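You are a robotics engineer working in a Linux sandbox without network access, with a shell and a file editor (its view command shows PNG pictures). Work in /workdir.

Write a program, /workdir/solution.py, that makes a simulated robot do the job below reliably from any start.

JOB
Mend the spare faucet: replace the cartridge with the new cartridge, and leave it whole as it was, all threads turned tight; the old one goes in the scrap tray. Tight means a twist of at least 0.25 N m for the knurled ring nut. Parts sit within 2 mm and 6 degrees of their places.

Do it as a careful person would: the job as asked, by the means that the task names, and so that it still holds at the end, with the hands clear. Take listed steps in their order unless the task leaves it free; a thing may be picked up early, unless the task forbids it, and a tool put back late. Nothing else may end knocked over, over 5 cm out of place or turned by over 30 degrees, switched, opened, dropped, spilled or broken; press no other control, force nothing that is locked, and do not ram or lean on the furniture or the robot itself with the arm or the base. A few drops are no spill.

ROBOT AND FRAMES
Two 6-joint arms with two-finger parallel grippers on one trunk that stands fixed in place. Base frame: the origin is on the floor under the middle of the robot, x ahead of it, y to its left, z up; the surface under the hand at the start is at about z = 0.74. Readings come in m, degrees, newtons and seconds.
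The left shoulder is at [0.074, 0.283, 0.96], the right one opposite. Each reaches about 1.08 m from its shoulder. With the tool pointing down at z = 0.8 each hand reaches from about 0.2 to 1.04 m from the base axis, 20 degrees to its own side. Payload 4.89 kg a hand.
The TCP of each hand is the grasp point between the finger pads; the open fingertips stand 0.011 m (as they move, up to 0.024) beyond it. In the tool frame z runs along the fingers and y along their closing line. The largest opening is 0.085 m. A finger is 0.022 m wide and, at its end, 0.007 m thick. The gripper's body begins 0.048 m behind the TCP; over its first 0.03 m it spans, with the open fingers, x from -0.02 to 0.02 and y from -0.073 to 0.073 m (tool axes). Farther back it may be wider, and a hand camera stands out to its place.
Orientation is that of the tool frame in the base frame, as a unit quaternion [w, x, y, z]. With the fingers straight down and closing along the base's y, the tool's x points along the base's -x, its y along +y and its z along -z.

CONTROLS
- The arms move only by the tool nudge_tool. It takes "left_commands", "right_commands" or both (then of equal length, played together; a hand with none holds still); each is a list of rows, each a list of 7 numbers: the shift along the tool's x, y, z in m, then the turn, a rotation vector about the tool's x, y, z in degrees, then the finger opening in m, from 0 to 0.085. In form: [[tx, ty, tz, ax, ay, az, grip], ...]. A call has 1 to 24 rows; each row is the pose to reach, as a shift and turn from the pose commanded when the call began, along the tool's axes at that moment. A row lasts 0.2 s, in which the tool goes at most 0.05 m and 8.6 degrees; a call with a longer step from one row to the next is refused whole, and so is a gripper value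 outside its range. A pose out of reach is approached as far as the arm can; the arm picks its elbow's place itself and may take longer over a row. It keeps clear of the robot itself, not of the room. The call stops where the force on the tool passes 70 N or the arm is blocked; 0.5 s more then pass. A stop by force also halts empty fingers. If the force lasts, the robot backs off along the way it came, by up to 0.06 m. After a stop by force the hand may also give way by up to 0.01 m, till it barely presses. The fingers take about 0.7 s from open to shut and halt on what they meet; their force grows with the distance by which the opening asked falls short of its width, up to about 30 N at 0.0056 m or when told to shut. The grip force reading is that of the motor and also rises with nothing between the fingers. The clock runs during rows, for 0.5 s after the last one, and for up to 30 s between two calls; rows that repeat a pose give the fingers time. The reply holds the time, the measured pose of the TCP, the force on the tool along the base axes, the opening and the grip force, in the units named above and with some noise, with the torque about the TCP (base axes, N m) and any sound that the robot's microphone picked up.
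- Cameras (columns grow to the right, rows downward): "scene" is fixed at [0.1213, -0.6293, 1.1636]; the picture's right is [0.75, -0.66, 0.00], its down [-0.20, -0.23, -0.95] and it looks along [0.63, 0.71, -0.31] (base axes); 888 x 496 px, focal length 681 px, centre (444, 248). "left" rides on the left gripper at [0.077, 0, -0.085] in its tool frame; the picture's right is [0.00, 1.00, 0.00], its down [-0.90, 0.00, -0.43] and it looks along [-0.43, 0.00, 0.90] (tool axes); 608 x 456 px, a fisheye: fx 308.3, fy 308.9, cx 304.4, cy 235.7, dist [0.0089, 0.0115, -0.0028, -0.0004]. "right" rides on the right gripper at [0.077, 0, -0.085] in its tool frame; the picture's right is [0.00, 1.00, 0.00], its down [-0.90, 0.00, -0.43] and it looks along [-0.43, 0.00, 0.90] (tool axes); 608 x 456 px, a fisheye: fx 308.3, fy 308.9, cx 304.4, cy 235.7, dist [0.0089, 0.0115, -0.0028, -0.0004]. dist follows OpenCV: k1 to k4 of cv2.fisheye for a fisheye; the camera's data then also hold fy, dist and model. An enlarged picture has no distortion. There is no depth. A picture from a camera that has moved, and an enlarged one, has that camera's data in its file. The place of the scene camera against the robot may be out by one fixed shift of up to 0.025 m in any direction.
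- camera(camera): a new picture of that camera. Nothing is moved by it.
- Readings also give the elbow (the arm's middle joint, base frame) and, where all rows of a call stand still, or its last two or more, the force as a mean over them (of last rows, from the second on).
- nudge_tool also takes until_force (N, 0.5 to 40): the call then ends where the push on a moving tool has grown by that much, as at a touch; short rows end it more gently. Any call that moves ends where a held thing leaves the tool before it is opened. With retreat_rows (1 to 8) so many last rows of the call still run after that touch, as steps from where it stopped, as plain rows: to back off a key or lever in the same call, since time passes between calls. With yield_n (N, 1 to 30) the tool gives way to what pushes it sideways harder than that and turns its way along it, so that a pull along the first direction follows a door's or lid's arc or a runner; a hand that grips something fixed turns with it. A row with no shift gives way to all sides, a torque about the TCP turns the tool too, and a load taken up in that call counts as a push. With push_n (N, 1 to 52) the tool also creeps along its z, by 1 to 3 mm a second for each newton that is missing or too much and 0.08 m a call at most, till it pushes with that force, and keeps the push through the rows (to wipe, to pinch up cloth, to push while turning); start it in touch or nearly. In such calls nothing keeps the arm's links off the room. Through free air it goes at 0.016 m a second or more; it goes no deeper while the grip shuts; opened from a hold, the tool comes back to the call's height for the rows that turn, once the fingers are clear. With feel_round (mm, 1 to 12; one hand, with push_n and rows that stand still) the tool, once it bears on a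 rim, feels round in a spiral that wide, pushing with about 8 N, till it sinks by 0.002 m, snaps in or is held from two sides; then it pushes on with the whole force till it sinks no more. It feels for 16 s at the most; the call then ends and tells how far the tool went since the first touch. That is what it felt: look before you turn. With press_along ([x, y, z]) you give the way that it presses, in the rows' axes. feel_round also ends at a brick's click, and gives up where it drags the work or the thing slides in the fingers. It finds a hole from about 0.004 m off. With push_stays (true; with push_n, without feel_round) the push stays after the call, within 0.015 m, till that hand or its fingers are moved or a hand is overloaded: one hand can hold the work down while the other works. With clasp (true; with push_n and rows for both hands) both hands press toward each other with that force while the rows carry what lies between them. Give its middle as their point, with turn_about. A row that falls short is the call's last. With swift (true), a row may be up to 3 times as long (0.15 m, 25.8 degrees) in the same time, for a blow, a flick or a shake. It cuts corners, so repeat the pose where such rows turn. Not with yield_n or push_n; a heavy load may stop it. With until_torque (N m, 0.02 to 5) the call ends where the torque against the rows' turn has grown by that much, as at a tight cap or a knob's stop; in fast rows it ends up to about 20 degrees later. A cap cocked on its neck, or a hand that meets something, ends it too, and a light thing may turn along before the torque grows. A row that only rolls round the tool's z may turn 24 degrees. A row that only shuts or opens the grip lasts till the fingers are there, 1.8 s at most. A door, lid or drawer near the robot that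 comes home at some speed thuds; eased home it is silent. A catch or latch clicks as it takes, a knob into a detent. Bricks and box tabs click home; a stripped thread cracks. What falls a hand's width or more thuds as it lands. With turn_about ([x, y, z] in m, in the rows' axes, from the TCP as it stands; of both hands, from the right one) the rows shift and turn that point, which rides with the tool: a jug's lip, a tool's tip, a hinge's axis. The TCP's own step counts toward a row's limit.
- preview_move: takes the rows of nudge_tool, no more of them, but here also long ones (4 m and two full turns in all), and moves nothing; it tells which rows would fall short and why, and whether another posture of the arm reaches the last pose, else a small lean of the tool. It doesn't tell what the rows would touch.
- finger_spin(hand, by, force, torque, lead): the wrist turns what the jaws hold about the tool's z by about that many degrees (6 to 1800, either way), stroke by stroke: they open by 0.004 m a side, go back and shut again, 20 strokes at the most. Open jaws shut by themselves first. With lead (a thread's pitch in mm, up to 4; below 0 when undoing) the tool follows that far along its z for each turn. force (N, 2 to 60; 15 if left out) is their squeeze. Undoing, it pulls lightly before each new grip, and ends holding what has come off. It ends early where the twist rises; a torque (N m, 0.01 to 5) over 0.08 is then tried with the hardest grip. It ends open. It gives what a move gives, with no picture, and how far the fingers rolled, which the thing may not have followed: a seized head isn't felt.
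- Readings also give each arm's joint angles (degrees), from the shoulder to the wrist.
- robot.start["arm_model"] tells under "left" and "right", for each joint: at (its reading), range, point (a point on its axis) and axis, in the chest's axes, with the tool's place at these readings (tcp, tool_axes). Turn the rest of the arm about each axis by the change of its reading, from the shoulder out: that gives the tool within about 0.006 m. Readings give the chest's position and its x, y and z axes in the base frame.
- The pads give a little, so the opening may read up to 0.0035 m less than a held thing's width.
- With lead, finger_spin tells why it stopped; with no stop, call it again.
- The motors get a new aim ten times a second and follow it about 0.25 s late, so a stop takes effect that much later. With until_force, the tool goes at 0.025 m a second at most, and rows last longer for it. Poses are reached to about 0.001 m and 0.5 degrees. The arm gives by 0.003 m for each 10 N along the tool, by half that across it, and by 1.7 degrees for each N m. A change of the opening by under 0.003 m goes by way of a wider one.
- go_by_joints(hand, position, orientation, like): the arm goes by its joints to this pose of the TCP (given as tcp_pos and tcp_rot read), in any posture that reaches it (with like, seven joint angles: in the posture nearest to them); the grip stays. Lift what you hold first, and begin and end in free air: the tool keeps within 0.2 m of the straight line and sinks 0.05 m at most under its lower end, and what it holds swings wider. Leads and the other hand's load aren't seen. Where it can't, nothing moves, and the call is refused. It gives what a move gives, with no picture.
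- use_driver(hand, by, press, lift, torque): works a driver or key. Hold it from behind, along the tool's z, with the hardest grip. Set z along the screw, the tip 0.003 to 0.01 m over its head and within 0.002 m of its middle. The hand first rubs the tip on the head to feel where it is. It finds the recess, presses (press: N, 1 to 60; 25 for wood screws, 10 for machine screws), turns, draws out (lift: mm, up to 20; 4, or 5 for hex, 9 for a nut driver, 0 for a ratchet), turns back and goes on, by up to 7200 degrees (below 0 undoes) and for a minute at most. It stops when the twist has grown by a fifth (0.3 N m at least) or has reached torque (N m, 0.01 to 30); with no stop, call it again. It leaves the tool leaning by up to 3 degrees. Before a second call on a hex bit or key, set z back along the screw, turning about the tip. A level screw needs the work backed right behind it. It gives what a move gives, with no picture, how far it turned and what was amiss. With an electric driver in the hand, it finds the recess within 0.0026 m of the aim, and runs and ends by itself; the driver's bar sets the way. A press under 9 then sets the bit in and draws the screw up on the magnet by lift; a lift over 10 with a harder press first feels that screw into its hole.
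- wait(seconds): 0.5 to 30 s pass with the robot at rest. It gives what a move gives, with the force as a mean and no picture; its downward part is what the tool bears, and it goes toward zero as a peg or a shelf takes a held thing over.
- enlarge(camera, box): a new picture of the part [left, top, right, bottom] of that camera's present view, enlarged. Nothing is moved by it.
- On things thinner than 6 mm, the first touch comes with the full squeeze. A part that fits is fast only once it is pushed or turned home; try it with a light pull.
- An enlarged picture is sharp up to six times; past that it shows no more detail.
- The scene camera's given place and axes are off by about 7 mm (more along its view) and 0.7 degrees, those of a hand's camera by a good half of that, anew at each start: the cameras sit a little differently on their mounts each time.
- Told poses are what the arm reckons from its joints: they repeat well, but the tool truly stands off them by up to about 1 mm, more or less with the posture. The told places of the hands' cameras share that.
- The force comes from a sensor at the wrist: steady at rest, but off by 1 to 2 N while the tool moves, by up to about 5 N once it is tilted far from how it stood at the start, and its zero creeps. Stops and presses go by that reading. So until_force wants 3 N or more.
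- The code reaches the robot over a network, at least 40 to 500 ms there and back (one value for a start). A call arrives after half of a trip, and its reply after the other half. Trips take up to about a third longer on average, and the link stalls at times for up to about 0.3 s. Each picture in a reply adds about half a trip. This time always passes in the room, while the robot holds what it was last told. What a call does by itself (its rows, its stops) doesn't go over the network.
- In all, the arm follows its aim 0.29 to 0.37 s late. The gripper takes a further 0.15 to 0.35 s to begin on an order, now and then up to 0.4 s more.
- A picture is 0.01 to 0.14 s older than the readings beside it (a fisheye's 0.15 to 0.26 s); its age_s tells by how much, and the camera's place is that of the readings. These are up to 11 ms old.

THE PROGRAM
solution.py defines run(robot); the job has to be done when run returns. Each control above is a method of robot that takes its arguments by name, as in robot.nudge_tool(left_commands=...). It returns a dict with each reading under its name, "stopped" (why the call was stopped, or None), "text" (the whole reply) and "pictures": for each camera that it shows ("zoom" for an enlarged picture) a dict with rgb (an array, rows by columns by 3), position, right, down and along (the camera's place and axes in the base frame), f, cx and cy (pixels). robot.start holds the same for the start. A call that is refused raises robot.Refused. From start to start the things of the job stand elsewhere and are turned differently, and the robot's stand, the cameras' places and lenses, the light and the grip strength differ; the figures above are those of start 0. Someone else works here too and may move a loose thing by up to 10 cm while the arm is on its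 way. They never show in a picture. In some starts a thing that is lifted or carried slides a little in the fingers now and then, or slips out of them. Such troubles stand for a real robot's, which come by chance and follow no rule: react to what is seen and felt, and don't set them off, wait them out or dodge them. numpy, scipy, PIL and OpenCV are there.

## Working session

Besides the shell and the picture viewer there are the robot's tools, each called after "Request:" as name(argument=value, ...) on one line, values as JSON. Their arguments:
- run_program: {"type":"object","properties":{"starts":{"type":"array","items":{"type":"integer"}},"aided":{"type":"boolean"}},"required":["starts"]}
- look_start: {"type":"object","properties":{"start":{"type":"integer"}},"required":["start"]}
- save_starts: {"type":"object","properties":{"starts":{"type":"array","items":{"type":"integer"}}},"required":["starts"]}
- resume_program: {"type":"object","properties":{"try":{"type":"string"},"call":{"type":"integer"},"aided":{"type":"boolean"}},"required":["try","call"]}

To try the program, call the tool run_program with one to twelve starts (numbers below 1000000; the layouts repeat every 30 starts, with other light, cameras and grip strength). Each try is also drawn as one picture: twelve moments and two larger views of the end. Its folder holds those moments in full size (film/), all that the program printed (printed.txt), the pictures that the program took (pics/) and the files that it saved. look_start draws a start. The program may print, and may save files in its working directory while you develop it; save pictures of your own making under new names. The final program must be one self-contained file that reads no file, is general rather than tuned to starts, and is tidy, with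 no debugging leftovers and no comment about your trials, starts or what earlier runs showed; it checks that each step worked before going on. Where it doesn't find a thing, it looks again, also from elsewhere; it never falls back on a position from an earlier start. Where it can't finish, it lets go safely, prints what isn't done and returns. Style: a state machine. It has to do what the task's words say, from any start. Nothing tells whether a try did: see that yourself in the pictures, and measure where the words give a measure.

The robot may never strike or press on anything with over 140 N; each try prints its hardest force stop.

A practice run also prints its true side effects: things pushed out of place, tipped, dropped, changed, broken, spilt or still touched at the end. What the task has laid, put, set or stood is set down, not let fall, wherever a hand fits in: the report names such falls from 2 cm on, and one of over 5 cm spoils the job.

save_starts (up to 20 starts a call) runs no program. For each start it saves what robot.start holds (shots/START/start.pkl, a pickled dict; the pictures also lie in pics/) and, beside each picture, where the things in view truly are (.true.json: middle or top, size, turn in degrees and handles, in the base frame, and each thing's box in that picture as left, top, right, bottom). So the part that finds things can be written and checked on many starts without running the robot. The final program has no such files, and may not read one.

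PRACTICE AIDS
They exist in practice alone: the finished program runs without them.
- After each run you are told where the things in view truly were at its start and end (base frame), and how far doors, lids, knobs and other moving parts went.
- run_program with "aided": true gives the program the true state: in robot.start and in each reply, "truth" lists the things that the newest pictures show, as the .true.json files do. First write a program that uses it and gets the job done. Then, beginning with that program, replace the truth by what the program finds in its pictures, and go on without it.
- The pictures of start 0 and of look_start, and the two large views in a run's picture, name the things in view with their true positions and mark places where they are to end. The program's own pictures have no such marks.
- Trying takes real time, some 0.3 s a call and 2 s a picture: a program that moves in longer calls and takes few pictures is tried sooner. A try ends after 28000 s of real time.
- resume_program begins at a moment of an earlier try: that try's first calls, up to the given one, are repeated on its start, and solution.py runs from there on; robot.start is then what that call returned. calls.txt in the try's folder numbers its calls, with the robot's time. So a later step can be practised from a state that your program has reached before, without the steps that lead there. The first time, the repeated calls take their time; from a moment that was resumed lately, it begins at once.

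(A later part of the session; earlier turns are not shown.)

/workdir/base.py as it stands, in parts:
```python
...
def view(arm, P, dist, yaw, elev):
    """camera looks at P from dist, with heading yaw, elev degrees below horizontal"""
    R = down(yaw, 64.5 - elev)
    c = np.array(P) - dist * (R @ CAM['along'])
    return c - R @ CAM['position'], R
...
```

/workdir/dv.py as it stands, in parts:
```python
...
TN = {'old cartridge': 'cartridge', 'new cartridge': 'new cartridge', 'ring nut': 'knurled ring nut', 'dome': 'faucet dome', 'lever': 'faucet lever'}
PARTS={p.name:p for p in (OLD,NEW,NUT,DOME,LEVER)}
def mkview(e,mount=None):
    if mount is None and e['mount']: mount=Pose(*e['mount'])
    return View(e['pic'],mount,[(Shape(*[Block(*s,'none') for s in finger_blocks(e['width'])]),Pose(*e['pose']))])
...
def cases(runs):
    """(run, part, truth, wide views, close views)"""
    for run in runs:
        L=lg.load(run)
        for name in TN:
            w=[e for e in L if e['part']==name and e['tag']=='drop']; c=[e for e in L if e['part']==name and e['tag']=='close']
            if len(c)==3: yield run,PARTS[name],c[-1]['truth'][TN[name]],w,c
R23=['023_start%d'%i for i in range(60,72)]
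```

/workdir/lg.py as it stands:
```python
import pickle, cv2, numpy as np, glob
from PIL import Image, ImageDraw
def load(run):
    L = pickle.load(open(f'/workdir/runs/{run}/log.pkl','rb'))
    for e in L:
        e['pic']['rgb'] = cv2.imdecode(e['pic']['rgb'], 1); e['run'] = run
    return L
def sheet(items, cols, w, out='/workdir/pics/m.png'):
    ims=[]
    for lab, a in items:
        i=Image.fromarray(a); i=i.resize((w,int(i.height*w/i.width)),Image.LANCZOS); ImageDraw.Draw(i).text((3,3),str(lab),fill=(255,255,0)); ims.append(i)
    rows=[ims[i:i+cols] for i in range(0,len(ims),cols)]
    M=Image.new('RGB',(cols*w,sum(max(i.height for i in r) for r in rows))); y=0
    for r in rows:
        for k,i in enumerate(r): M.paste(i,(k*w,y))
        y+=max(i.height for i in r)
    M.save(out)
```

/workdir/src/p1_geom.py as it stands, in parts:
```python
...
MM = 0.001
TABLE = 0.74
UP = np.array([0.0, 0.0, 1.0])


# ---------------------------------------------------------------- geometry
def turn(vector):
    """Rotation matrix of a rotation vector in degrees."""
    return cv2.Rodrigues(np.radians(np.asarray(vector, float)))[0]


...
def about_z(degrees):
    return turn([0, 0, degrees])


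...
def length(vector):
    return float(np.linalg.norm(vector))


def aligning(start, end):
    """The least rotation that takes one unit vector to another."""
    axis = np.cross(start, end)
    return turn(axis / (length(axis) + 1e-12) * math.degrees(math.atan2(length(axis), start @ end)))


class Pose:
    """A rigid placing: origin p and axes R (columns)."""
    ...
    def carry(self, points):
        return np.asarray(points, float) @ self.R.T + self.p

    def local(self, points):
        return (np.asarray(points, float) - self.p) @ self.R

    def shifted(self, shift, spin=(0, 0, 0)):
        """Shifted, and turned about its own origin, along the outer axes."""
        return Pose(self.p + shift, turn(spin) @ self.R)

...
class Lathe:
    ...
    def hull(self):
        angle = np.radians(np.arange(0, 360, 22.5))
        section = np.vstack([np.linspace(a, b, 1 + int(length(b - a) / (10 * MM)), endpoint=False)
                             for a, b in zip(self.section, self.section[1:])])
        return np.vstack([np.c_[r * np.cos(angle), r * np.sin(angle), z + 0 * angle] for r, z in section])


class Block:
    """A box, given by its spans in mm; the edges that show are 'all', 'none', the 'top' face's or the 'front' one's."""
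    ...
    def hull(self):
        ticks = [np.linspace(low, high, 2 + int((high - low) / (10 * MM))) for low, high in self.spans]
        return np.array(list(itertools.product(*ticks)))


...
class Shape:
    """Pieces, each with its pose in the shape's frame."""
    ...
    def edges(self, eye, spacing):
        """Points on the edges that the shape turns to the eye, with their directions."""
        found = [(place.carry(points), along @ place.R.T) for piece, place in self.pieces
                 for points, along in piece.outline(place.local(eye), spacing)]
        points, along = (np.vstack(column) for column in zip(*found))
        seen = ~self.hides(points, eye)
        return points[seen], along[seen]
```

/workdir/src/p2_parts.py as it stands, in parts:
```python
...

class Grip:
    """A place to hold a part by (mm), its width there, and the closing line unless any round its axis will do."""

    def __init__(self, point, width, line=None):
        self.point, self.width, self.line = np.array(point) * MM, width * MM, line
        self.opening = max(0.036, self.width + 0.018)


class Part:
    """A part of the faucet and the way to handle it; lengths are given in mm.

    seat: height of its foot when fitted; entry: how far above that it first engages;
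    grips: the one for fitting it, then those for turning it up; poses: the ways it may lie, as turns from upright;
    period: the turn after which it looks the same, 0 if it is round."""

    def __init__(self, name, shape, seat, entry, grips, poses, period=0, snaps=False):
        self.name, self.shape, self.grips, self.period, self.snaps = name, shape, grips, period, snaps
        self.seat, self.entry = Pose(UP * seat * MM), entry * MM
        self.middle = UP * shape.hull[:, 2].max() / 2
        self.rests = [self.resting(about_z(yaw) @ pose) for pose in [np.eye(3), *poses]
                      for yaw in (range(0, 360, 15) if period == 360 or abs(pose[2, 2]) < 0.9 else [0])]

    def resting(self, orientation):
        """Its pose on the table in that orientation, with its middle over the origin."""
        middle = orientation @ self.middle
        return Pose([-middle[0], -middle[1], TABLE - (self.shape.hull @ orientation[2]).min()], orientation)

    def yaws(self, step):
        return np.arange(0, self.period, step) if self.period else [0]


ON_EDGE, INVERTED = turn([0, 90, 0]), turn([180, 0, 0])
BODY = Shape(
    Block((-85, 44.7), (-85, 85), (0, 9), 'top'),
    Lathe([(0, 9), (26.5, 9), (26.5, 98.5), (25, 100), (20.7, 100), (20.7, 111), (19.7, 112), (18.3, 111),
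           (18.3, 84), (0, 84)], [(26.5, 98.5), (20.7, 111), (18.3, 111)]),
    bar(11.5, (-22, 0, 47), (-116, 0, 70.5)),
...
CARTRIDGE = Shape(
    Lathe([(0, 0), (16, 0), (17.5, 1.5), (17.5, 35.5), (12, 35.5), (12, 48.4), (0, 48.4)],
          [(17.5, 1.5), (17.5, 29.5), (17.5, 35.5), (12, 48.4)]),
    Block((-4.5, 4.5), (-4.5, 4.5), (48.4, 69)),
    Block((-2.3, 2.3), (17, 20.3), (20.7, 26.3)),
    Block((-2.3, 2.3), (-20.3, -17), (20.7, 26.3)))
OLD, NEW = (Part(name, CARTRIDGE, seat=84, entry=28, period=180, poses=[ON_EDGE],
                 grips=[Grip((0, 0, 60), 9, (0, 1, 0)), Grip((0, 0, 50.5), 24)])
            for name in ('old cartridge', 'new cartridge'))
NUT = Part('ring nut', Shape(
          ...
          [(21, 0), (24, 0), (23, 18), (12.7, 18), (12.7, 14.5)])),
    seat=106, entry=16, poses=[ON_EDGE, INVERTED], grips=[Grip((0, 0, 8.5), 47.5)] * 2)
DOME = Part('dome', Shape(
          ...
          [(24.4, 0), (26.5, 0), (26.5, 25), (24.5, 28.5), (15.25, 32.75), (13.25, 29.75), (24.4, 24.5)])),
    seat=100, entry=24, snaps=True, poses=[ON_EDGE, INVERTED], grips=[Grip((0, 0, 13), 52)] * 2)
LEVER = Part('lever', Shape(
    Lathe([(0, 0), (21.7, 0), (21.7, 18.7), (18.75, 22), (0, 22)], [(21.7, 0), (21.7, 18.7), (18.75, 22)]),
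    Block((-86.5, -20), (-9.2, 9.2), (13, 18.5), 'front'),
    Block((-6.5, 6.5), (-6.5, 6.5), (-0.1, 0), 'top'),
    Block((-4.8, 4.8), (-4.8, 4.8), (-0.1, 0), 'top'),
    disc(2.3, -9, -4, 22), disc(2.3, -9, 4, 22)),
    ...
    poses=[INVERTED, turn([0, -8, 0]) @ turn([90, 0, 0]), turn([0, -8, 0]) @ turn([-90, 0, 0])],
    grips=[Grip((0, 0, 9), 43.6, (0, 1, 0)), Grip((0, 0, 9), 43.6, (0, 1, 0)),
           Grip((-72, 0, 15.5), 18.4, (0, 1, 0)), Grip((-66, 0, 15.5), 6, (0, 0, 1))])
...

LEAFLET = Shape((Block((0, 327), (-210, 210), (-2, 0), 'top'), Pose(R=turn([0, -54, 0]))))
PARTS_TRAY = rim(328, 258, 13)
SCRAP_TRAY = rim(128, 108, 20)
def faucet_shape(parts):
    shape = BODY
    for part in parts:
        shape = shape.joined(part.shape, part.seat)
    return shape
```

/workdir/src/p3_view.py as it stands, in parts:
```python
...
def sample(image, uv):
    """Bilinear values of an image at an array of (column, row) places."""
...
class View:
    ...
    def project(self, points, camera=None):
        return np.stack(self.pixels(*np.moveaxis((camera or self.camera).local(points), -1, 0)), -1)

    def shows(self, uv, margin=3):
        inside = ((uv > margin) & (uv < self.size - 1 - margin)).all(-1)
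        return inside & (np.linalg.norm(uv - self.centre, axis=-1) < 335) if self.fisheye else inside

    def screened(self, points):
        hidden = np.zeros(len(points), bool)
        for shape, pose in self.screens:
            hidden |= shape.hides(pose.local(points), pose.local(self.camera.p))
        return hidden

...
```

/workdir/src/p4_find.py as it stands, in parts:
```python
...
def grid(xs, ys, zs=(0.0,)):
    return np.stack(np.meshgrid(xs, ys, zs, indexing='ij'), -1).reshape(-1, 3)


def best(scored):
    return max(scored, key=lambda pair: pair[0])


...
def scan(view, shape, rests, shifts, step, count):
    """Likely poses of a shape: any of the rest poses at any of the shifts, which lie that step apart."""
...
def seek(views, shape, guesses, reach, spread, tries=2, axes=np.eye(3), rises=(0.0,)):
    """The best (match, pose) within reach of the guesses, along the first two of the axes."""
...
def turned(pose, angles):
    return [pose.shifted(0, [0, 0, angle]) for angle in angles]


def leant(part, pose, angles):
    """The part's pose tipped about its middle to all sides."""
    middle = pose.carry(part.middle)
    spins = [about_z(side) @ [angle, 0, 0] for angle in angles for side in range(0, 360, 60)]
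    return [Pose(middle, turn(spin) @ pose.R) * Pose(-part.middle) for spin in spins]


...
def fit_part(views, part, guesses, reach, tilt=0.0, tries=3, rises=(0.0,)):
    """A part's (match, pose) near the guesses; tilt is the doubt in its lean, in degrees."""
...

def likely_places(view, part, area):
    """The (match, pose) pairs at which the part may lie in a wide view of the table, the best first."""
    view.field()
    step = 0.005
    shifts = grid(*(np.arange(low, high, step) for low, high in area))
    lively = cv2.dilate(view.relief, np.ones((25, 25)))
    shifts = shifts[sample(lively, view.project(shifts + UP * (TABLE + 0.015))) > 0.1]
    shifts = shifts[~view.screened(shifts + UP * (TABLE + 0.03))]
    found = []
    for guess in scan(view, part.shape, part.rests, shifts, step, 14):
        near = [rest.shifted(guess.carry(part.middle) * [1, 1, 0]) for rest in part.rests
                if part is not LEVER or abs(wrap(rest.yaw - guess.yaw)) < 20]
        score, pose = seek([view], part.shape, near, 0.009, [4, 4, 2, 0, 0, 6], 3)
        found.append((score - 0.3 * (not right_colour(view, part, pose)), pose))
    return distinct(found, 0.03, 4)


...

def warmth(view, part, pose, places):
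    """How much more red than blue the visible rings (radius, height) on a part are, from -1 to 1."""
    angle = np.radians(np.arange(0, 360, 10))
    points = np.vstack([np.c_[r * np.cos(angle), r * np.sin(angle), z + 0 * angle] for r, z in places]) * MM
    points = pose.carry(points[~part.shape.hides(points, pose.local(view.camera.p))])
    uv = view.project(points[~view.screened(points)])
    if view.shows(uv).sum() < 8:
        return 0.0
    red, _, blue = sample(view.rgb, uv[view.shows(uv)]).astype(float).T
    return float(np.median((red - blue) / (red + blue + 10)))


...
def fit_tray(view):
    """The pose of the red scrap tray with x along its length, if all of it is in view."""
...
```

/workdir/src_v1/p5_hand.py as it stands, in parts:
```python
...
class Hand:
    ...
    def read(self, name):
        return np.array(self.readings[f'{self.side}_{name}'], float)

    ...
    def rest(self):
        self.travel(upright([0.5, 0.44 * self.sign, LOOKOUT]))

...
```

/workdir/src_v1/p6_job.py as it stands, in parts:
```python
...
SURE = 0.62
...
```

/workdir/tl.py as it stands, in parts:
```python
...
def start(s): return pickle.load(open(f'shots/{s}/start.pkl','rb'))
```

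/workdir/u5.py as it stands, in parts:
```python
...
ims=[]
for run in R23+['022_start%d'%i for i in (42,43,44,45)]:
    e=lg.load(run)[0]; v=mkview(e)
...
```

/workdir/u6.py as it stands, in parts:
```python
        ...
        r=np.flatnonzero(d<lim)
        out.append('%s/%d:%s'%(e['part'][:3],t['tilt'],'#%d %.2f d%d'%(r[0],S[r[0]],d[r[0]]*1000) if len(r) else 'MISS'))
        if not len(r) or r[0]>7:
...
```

```bash
cd /workdir; cat > v1.py <<'E'
exec(open('/workdir/dv.py').read())
for run,p,t,w,c in cases(R23):
    F=Pose(*c[0]['faucet'])
    print(run[-2:],p.name[:8],'t%d'%t['tilt'],np.round(t['centre'],3),'foot',t['foot_top_z'][0],'rel',(F.local(t['centre'])[:2]*1000).round(),len(w))
L=lg.load('022_start42'); L2=lg.load('022_start43')
W=[e for e in L+L2 if e['pic'].get('model')=='fisheye' and e['tag'] in('choose','search')]
lg.sheet([(e['tag'],e['pic']['rgb']) for e in W[:4]],2,608)
s=pickle.load(open('shots/2/start.pkl','rb')); print(s['arm_model']['left'])
E
python3 v1.py
```

```text
60 old cart t90 [ 0.46  -0.16   0.758] foot 0.739 rel [-391.  -95.] 1
60 new cart t90 [0.469 0.26  0.758] foot 0.733 rel [-185.  271.] 1
60 ring nut t0 [0.56  0.327 0.753] foot 0.744 rel [-75. 288.] 1
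60 dome t180 [ 0.461 -0.02   0.756] foot 0.74 rel [-324.   28.] 4
60 lever t0 [0.482 0.073 0.751] foot 0.74 rel [-264.   99.] 1
61 old cart t90 [ 0.447 -0.161  0.758] foot 0.731 rel [-272. -221.] 1
61 new cart t0 [0.453 0.203 0.775] foot 0.74 rel [-332.  138.] 1
61 ring nut t180 [0.458 0.277 0.749] foot 0.74 rel [-337.  213.] 1
61 dome t180 [ 0.558 -0.133  0.756] foot 0.74 rel [-168. -173.] 4
61 lever t0 [0.495 0.064 0.751] foot 0.74 rel [-264.    8.] 1
62 old cart t90 [ 0.548 -0.092  0.758] foot 0.731 rel [ -42. -120.] 1
62 new cart t0 [0.633 0.074 0.787] foot 0.752 rel [31. 52.] 1
62 ring nut t180 [ 0.423 -0.004  0.749] foot 0.74 rel [-173.  -41.] 4
62 dome t90 [0.298 0.02  0.767] foot 0.734 rel [-298.  -25.] 1
62 lever t170 [ 0.517 -0.06   0.76 ] foot 0.739 rel [-74. -91.] 1
63 old cart t90 [ 0.461 -0.156  0.758] foot 0.739 rel [ -14. -279.] 1
63 new cart t90 [0.462 0.26  0.758] foot 0.739 rel [-319.    4.] 1
63 ring nut t180 [0.511 0.254 0.749] foot 0.74 rel [-279.   36.] 1
63 dome t180 [ 0.594 -0.153  0.756] foot 0.74 rel [  74. -180.] 4
63 lever t154 [0.571 0.067 0.756] foot 0.733 rel [-101.  -47.] 1
64 old cart t90 [ 0.775 -0.193  0.758] foot 0.731 rel [  18. -202.] 1
64 new cart t90 [0.74  0.113 0.758] foot 0.737 rel [87. 98.] 1
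64 ring nut t0 [0.6   0.011 0.761] foot 0.752 rel [-80.  48.] 1
64 lever t180 [ 0.478 -0.012  0.751] foot 0.74 rel [-203.   65.] 1
65 old cart t90 [ 0.463 -0.161  0.758] foot 0.738 rel [-217. -238.] 1
65 new cart t90 [0.48  0.132 0.758] foot 0.731 rel [-163.   51.] 1
65 ring nut t90 [0.466 0.244 0.764] foot 0.737 rel [-165.  163.] 1
65 dome t180 [ 0.458 -0.02   0.756] foot 0.74 rel [-204.  -98.] 4
65 lever t0 [0.589 0.314 0.751] foot 0.74 rel [-35. 217.] 1
66 old cart t90 [ 0.462 -0.16   0.758] foot 0.738 rel [-288. -211.] 1
66 new cart t90 [0.428 0.255 0.758] foot 0.731 rel [-443.  175.] 1
66 ring nut t180 [0.468 0.286 0.749] foot 0.74 rel [-412.  215.] 1
66 dome t180 [ 0.649 -0.195  0.756] foot 0.74 rel [ -98. -190.] 4
66 lever t180 [0.44  0.127 0.751] foot 0.74 rel [-393.   54.] 1
67 old cart t90 [ 0.474 -0.163  0.758] foot 0.731 rel [-288.   -7.] 1
67 new cart t70 [0.462 0.26  0.768] foot 0.736 rel [ 20. 284.] 1
67 ring nut t180 [0.46  0.29  0.749] foot 0.74 rel [ 39. 304.] 1
67 dome t90 [0.442 0.013 0.767] foot 0.734 rel [-178.  135.] 4
67 lever t0 [0.491 0.057 0.751] foot 0.74 rel [-113.  124.] 1
68 old cart t90 [ 0.474 -0.167  0.758] foot 0.731 rel [-157. -363.] 1
68 new cart t90 [0.462 0.257 0.758] foot 0.738 rel [-382.   -3.] 1
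68 ring nut t0 [0.622 0.262 0.749] foot 0.74 rel [-245.   82.] 1
68 dome t180 [ 0.454 -0.022  0.756] foot 0.74 rel [-248. -248.] 4
68 lever t180 [0.472 0.082 0.751] foot 0.74 rel [-283. -150.] 1
69 old cart t0 [ 0.808 -0.086  0.787] foot 0.752 rel [-59. -70.] 1
69 new cart t90 [0.559 0.103 0.758] foot 0.731 rel [-131.  234.] 1
69 ring nut t17 [0.68  0.004 0.755] foot 0.74 rel [-101.   78.] 1
69 dome t0 [0.671 0.045 0.757] foot 0.74 rel [-82. 116.] 1
69 lever t89 [0.809 0.158 0.762] foot 0.74 rel [ 96. 117.] 1
70 old cart t90 [ 0.749 -0.214  0.758] foot 0.731 rel [  17. -144.] 1
70 new cart t0 [0.608 0.288 0.779] foot 0.744 rel [ 36. 377.] 1
70 ring nut t52 [ 0.54  -0.073  0.764] foot 0.732 rel [-142.   52.] 1
70 dome t0 [ 0.516 -0.061  0.757] foot 0.74 rel [-161.   71.] 1
70 lever t180 [ 0.495 -0.154  0.751] foot 0.74 rel [-206.  -10.] 4
71 old cart t83 [ 0.464 -0.164  0.761] foot 0.736 rel [-331. -135.] 1
71 new cart t90 [0.459 0.255 0.758] foot 0.74 rel [-256.  278.] 1
71 lever t0 [0.457 0.033 0.751] foot 0.74 rel [-300.   58.] 1
{'at': [2.46, 8.01, 0.0, 88.8, 96.84, 89.98, 2.48], 'range': [[-170.0, 170.0], [-95.0, 112.0], [0.0, 0.0], [2.0, 164.0], [-66.0, 273.0], [-170.0, 170.0], [-175.0, 175.0]], 'point': [[0.06, 0.42, 0.0], [0.0541, 0.2821, 0.0], [0.0541, 0.2821, 0.0], [0.1189, 0.4105, 0.4209], [0.5077, 0.3937, 0.3744], [0.5023, 0.2668, 0.3744], [0.6022, 0.2625, 0.2744]], 'axis': [[0.0, 0.0, -1.0], [0.043, 0.9991, 0.0], [0.0, 0.0, 0.0], [0.043, 0.9991, 0.0], [-0.043, -0.9991, 0.0], [0.9991, -0.043, 0.0005], [-0.0005, 0.0003, 1.0]], 'slides': [False, False, False, False, False, False, False], 'tcp': [0.6023, 0.2625, 0.1324], 'tool_axes': [[-1.0, -0.0003, -0.0005], [-0.0003, 1.0, -0.0003], [0.0005, -0.0003, -1.0]]}
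```

View /workdir/pics/m.png

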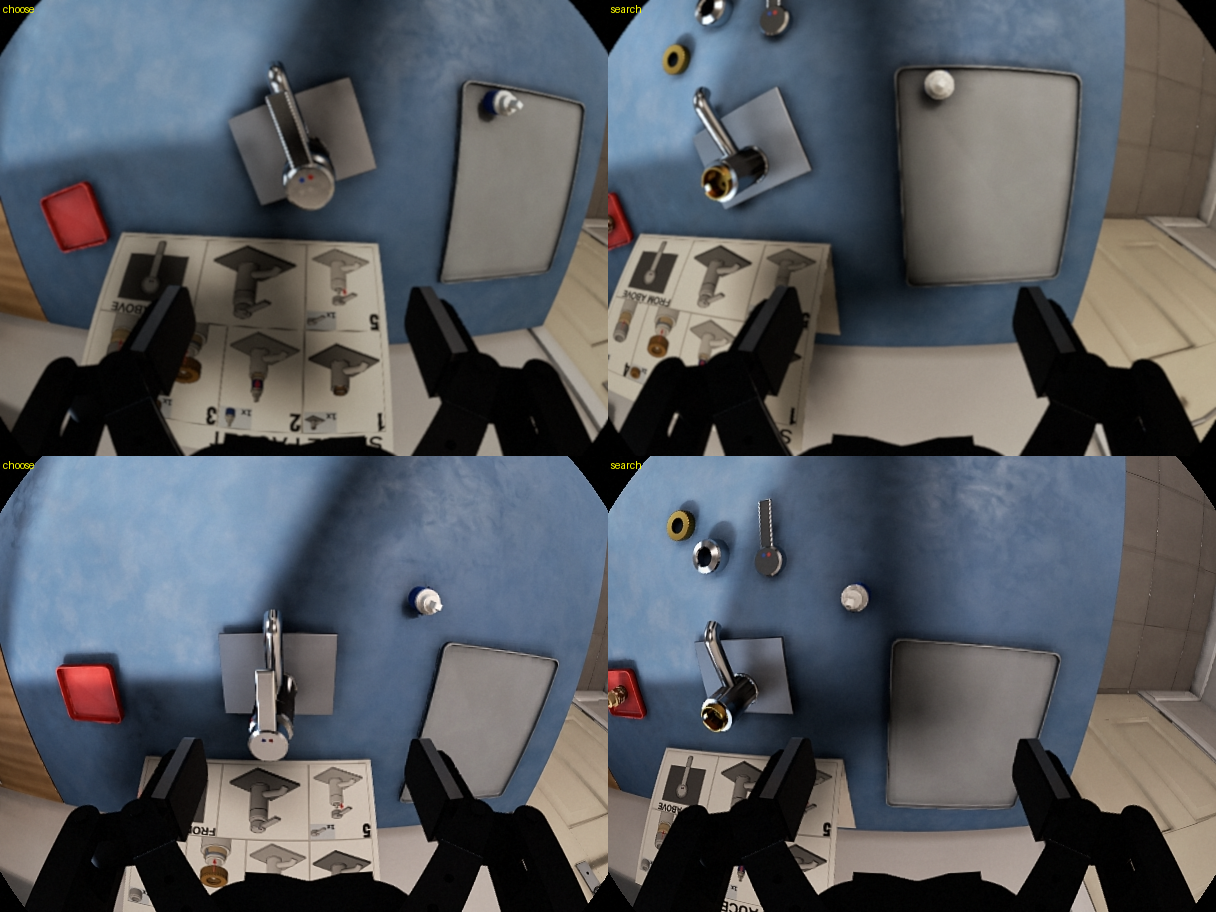

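```bash
cd /workdir; python3 - <<'E'
import re
s=open('src/p2_parts.py').read()
a=s.index('class Grip:'); b=s.index('ON_EDGE, INVERTED')
s=s[:a]+'''class Grip:
    """A place to hold a part by (mm), its width there, and the closing line unless any round its axis will do."""

    def __init__(self, point, width, line=None):
        self.point, self.width, self.line = np.array(point) * MM, width * MM, line
        self.opening = max(0.045, self.width + 0.018)


class Part:
    """A part of the faucet and the way to handle it; lengths are given in mm.

    seat: height of its foot when fitted; entry: how far above that it first engages;
    grips: the one for fitting it, then those for turning it up; poses: the ways it may lie, as turns from upright;
    leans: turns from which it tips upright by itself; period: the turn after which it looks the same, 0 if round;
    sure: the match at which it counts as seen."""

    def __init__(self, name, shape, seat, entry, grips, poses, leans=(), period=0, snaps=False, sure=SURE):
        self.name, self.shape, self.period, self.snaps, self.sure = name, shape, period, snaps, sure
        self.grip, *self.spare_grips = grips
        self.seat, self.entry = Pose(UP * seat * MM), entry * MM
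        self.middle = UP * shape.hull[:, 2].max() / 2
        self.rests = [self.resting(about_z(yaw) @ pose) for pose in [np.eye(3), *poses]
                      for yaw in (range(0, 360, 15) if period == 360 or abs(pose[2, 2]) < 0.9 else [0])]
        rolled = [pose @ about_z(spin) for pose in poses for spin in (range(0, 360, 10) if pose is ON_EDGE else [0])]
        self.stances = [self.resting(orientation) for orientation in [np.eye(3), *leans, *rolled]]

    def resting(self, orientation):
        """Its pose on the table in that orientation, with its middle over the origin."""
        middle = orientation @ self.middle
        return Pose([-middle[0], -middle[1], TABLE - (self.shape.hull @ orientation[2]).min()], orientation)

    def yaws(self, step):
        return np.arange(0, self.period, step) if self.period else [0]


'''+s[b:]
s=s.replace('''OLD, NEW = (Part(name, CARTRIDGE, seat=84, entry=28, period=180, poses=[ON_EDGE],
                 grips=[Grip((0, 0, 60), 9, (0, 1, 0)), Grip((0, 0, 50.5), 24)])
            for name in ('old cartridge', 'new cartridge'))''','''OLD, NEW = (Part(name, CARTRIDGE, seat=84, entry=28, period=180, sure=sure, poses=[ON_EDGE],
                 grips=[Grip((0, 0, 60), 9, (0, 1, 0)), Grip((0, 0, 46.5), 24)])
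            for name, sure in (('old cartridge', SURE - 0.08), ('new cartridge', SURE)))''')
s=s.replace("grips=[Grip((0, 0, 8.5), 47.5)] * 2)","grips=[Grip((0, 0, 8.5), 47.5), Grip((0, 0, 9), 47.5)])")
s=s.replace("snaps=True, poses=[ON_EDGE, INVERTED], grips=[Grip((0, 0, 13), 52)] * 2)","snaps=True, poses=[ON_EDGE, INVERTED], grips=[Grip((0, 0, 13), 52), Grip((0, 0, 14), 52)])")
s=s.replace('''    grips=[Grip((0, 0, 9), 43.6, (0, 1, 0)), Grip((0, 0, 9), 43.6, (0, 1, 0)),''','''    leans=[turn([0, -tilt, 0]) @ about_z(side) for tilt in (45, 50, 55) for side in range(90, 271, 15)],
    grips=[Grip((0, 0, 9), 43.6, (0, 1, 0)), Grip((0, 0, 10), 43.6, (0, 1, 0)),''')
s=s.replace("LEAFLET = Shape((Block((0, 327), (-210, 210), (-2, 0), 'top')","LEAFLET = Shape((Block((0, 327), (-210, 210), (-10, 0), 'top')")
open('src/p2_parts.py','w').write(s)
s=open('src/p1_geom.py').read()
s=s.replace("UP = np.array([0.0, 0.0, 1.0])\n","UP = np.array([0.0, 0.0, 1.0])\nSURE = 0.62\n")
open('src/p1_geom.py','w').write(s)

s=open('src/p4_find.py').read()
a=s.index('def likely_places'); b=s.index('def warmth')
s=s[:a]+'''def fit_fixture(view, shape, yaws, xs, ys):
    """The pose of a large thing that stands on the table within these spans, or None."""
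    guesses = scan(view, shape, turned(Pose(UP * TABLE), yaws), grid(np.arange(*xs, 0.008), np.arange(*ys, 0.008)),
                   0.008, 4)
    score, pose = best([(0.0, None)] + [seek([view], shape, turned(guess, (-2, 0, 2)), 0.02, [6, 6, 2, 0, 0, 3], 1)
                                        for guess in guesses])
    return pose if score > 0.4 else None


def blobs(view, known):
    """(strength, point) of places below the camera with edges of all directions that no known (shape, pose) explains."""
    height, eye = TABLE + 0.018, view.camera.p
    ticks = np.arange(-300, 300) * MM
    points = grid(eye[0] + ticks, eye[1] + ticks, [height]).reshape(600, 600, 3)
    uv = view.project(points)
    top = cv2.GaussianBlur(np.log(sample(view.rgb, uv).astype(np.float32) + 16), (0, 0), 1.2)
    explained = view.screened(points[2::5, 2::5].reshape(-1, 3)).reshape(120, 120).repeat(5, 0).repeat(5, 1)
    for shape, pose in known:
        rays = pose.carry(shape.edges(pose.local(eye), 2 * MM)[0]) - eye
        cells = np.clip(rays[:, :2] * (height - eye[2]) / rays[:, 2:] / MM + 300, 0, 599).astype(int)
        explained[cells[:, 0], cells[:, 1]] = True
    explained = cv2.dilate(explained.astype(np.uint8), np.ones((9, 9))) > 0
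    gx, gy = (cv2.Sobel(top, -1, *order, scale=1 / 8) for order in ((1, 0), (0, 1)))
    xx, yy, xy = (gx * gx).sum(2), (gy * gy).sum(2), (gx * gy).sum(2)
    weight = (view.shows(uv, 6) & ~explained) / (np.sqrt(xx + yy) + 0.06) ** 2
    total, *aligned = (cv2.GaussianBlur(term * weight, (0, 0), 12) for term in (xx + yy, xx - yy, 2 * xy))
    strength = total - np.hypot(*aligned)
    peaks = (strength == cv2.dilate(strength, np.ones((35, 35)))) & (strength > 0.02)
    return list(zip(strength[peaks], points[peaks]))


def fit_rests(views, part, rests, point, reach):
    """The best (match, pose) near a point for each way of lying among these rest poses."""
    placed = [rest.shifted(point * [1, 1, 0]) for rest in rests]
    return [seek(views, part.shape, list(alike), reach, [5, 5, 5, 8, 8, 8], 3, rises=(0.0, 0.006, 0.012))
            for _, alike in itertools.groupby(placed, key=lambda rest: tuple(np.round(rest.R[2], 1)))]


def identify(views, part, point, reach):
    """The (match, pose) of a part that lies near a point in any way: flat, on edge, raised or leaning."""
    found = fit_rests(views, part, part.rests, point, reach)
    if best(found)[0] < 0.72 and part is not LEVER:
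        slanted = [part.resting(about_z(yaw) @ turn([0, tilt, 0]))
                   for tilt in (45, 68, 112, 135) for yaw in range(0, 360, 20)]
        found += fit_rests(views, part, slanted, point, reach)
    for _, pose in sorted(found, key=lambda pair: -pair[0])[:3]:
        if best(found)[0] < 0.85:
            found.append(seek(views, part.shape, leant(part, pose, (12, 24)), 0.01, [5, 5, 5, 8, 8, 8], 3,
                              rises=(-0.004, 0.0, 0.004, 0.008)))
    score, pose = best([best(found), fit_part(views, part, [best(found)[1]], 0, tilt=5)])
    return score, rested(part, pose)


def rested(part, pose):
    """The pose made exact if the part stands or lies nearly flat, and kept out of the table."""
    axis = pose.R[:, 2]
    for flat in (UP, -UP, (axis - UP * axis[2]) / (length(axis[:2]) + 1e-9)):
        if axis @ flat > math.cos(math.radians(5)):
            pose = Pose(pose.carry(part.middle), aligning(axis, flat) @ pose.R) * Pose(-part.middle)
    return pose.shifted(UP * max(0, TABLE - pose.carry(part.shape.hull)[:, 2].min()))


'''+s[b:]
open('src/p4_find.py','w').write(s)
E
cat > v2.py <<'E'
exec(open('/workdir/dv.py').read())
ims=[]
for run in R23+['022_start%d'%i for i in (35,36,37,40,42,43)]:
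    L=lg.load(run); v=mkview(L[0])
    LF=fit_fixture(v,LEAFLET,range(-15,16,3),(.7,1.02),(-.25,.25)); PT=fit_fixture(v,PARTS_TRAY,range(-24,25,3),(.5,.95),(.15,.6))
    W=[e for e in L if e['tag'] in('drop','search') and e['pic'].get('model')=='fisheye']
    out=[]; tray=fit_tray(v)
    for e in W:
        v=mkview(e); F=Pose(*e['faucet']); tray=fit_tray(v) or tray
        known=[(faucet_shape([PARTS[n] for n in e['fitted']]),F),(LEAFLET,LF),(PARTS_TRAY,PT)]+[(SCRAP_TRAY,tray)]*bool(tray)
        v.screens+=known[:2]
        t=e['truth'].get(TN[e['part']])
        if not t or t['centre'][2]<.7: continue
        c=np.array([t['centre']]); uv=v.project(c)
        if not v.shows(uv,25)[0] or v.screened(c)[0] or np.abs(c[0,:2]-v.camera.p[:2]).max()>.28: continue
        t0=time.process_time(); B=sorted(blobs(v,known),key=lambda b:-b[0]); dt=time.process_time()-t0
        S=np.array([b[0] for b in B]); P=np.array([b[1] for b in B]); d=np.linalg.norm((P-c)[:,:2],axis=1); lim=.045 if e['part']=='lever' else .025
        r=np.flatnonzero(d<lim)
        out.append('%s/%d:%s'%(e['part'][:3],t['tilt'],'#%d/%d %.2f d%d'%(r[0],len(B),S[r[0]],d[r[0]]*1000) if len(r) else 'MISS'))
        if not len(r) or r[0]>4:
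            im=v.rgb.copy()
            for k,u in enumerate(v.project(P[:12])): cv2.putText(im,str(k),tuple(u.astype(int)),0,.5,(0,255,0),1)
            cv2.circle(im,tuple(uv[0].astype(int)),22,(255,0,255),1); ims.append((run[-2:],im))
    print(run[-2:],' | '.join(out),'%.1fs'%dt)
if ims: lg.sheet(ims[:6],3,608)
print(len(ims))
E
time python3 v2.py
```

```text
60 lev/0:#5/27 0.18 d32 | dom/180:#1/19 0.40 d21 | rin/0:#0/28 0.41 d10 | old/90:#1/19 0.41 d17 | new/0:#3/27 0.30 d5 | new/90:#4/31 0.28 d1 0.6s
61 lev/0:#2/24 0.22 d33 | dom/180:#0/26 0.39 d19 | rin/180:#0/26 0.43 d11 | old/90:#0/21 0.40 d13 | new/0:#1/23 0.28 d0 | new/0:#2/29 0.27 d4 0.4s
62 lev/170:#0/28 0.40 d25 | dom/90:#0/29 0.42 d7 | rin/180:#0/21 0.45 d4 | old/90:#0/27 0.42 d18 | new/0:#0/32 0.27 d4 | new/0:#2/32 0.25 d9 0.5s
63 lev/154:#1/25 0.33 d28 | dom/180:#0/47 0.44 d12 | rin/180:#1/18 0.37 d4 | old/90:#1/43 0.41 d15 | new/0:#0/19 0.44 d19 | new/90:MISS 0.5s
64 rin/0:#2/28 0.19 d15 | old/90:#0/31 0.38 d8 | new/0:#0/27 0.28 d5 | new/90:#1/27 0.33 d1 0.5s
65 lev/0:#5/19 0.19 d7 | dom/180:#0/21 0.39 d16 | rin/90:#1/22 0.41 d8 | old/90:#0/24 0.38 d5 | new/0:#1/27 0.30 d17 | new/90:#2/26 0.34 d0 0.5s
66 lev/180:#0/32 0.31 d40 | dom/180:#0/26 0.44 d6 | rin/180:#0/34 0.41 d11 | old/90:#1/27 0.37 d17 | new/0:#1/32 0.33 d20 | new/90:#1/31 0.33 d3 0.5s
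67 lev/0:#2/35 0.24 d22 | dom/90:#0/22 0.43 d10 | rin/180:#2/28 0.41 d7 | old/90:#1/24 0.33 d8 | new/0:#2/30 0.28 d5 | new/70:#3/32 0.33 d6 0.5s
68 lev/180:#0/26 0.29 d28 | dom/180:#0/26 0.40 d15 | rin/0:#0/17 0.40 d1 | old/90:#2/28 0.34 d6 | new/0:#2/19 0.23 d5 | new/90:#4/31 0.27 d3 0.5s
69 lev/89:#0/22 0.42 d29 | dom/0:#1/22 0.41 d9 | rin/17:MISS | old/0:#4/18 0.24 d13 | new/0:#3/27 0.28 d4 0.5s
70 lev/180:#1/24 0.35 d17 | dom/0:#0/33 0.48 d9 | rin/52:#0/23 0.50 d16 | old/90:#2/30 0.37 d19 | new/0:#0/26 0.29 d6 | new/0:#0/21 0.29 d5 0.5s
71 lev/0:#0/26 0.31 d22 | old/83:#0/29 0.38 d11 | new/0:#0/36 0.31 d5 | new/90:#1/30 0.32 d2 0.5s
35 new/0:#1/34 0.31 d4 | new/0:MISS | new/0:MISS | new/0:MISS | new/0:MISS | new/0:MISS | dom/0:#0/43 0.46 d7 0.7s
36 new/0:#0/32 0.33 d9 | rin/180:#1/22 0.26 d9 | rin/180:#2/26 0.30 d11 | rin/180:#1/22 0.26 d11 | rin/180:#2/25 0.31 d10 | rin/180:#1/20 0.26 d15 | rin/180:#3/28 0.30 d13 | rin/180:#1/21 0.25 d16 0.6s
37 new/0:#1/22 0.31 d6 0.5s
40 new/0:#2/31 0.29 d11 | new/90:#4/34 0.27 d0 | new/90:#0/33 0.38 d11 | new/90:#5/30 0.27 d7 | new/90:#1/29 0.29 d6 | new/90:#4/33 0.27 d0 | new/90:#0/33 0.37 d11 | new/90:#5/28 0.27 d8 | new/90:#1/28 0.28 d5 0.5s
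42 new/0:#1/27 0.24 d14 0.5s
43 new/0:#1/24 0.32 d6 0.5s
11
real	1m18.182s
user	1m24.822s
sys	0m2.061s
```

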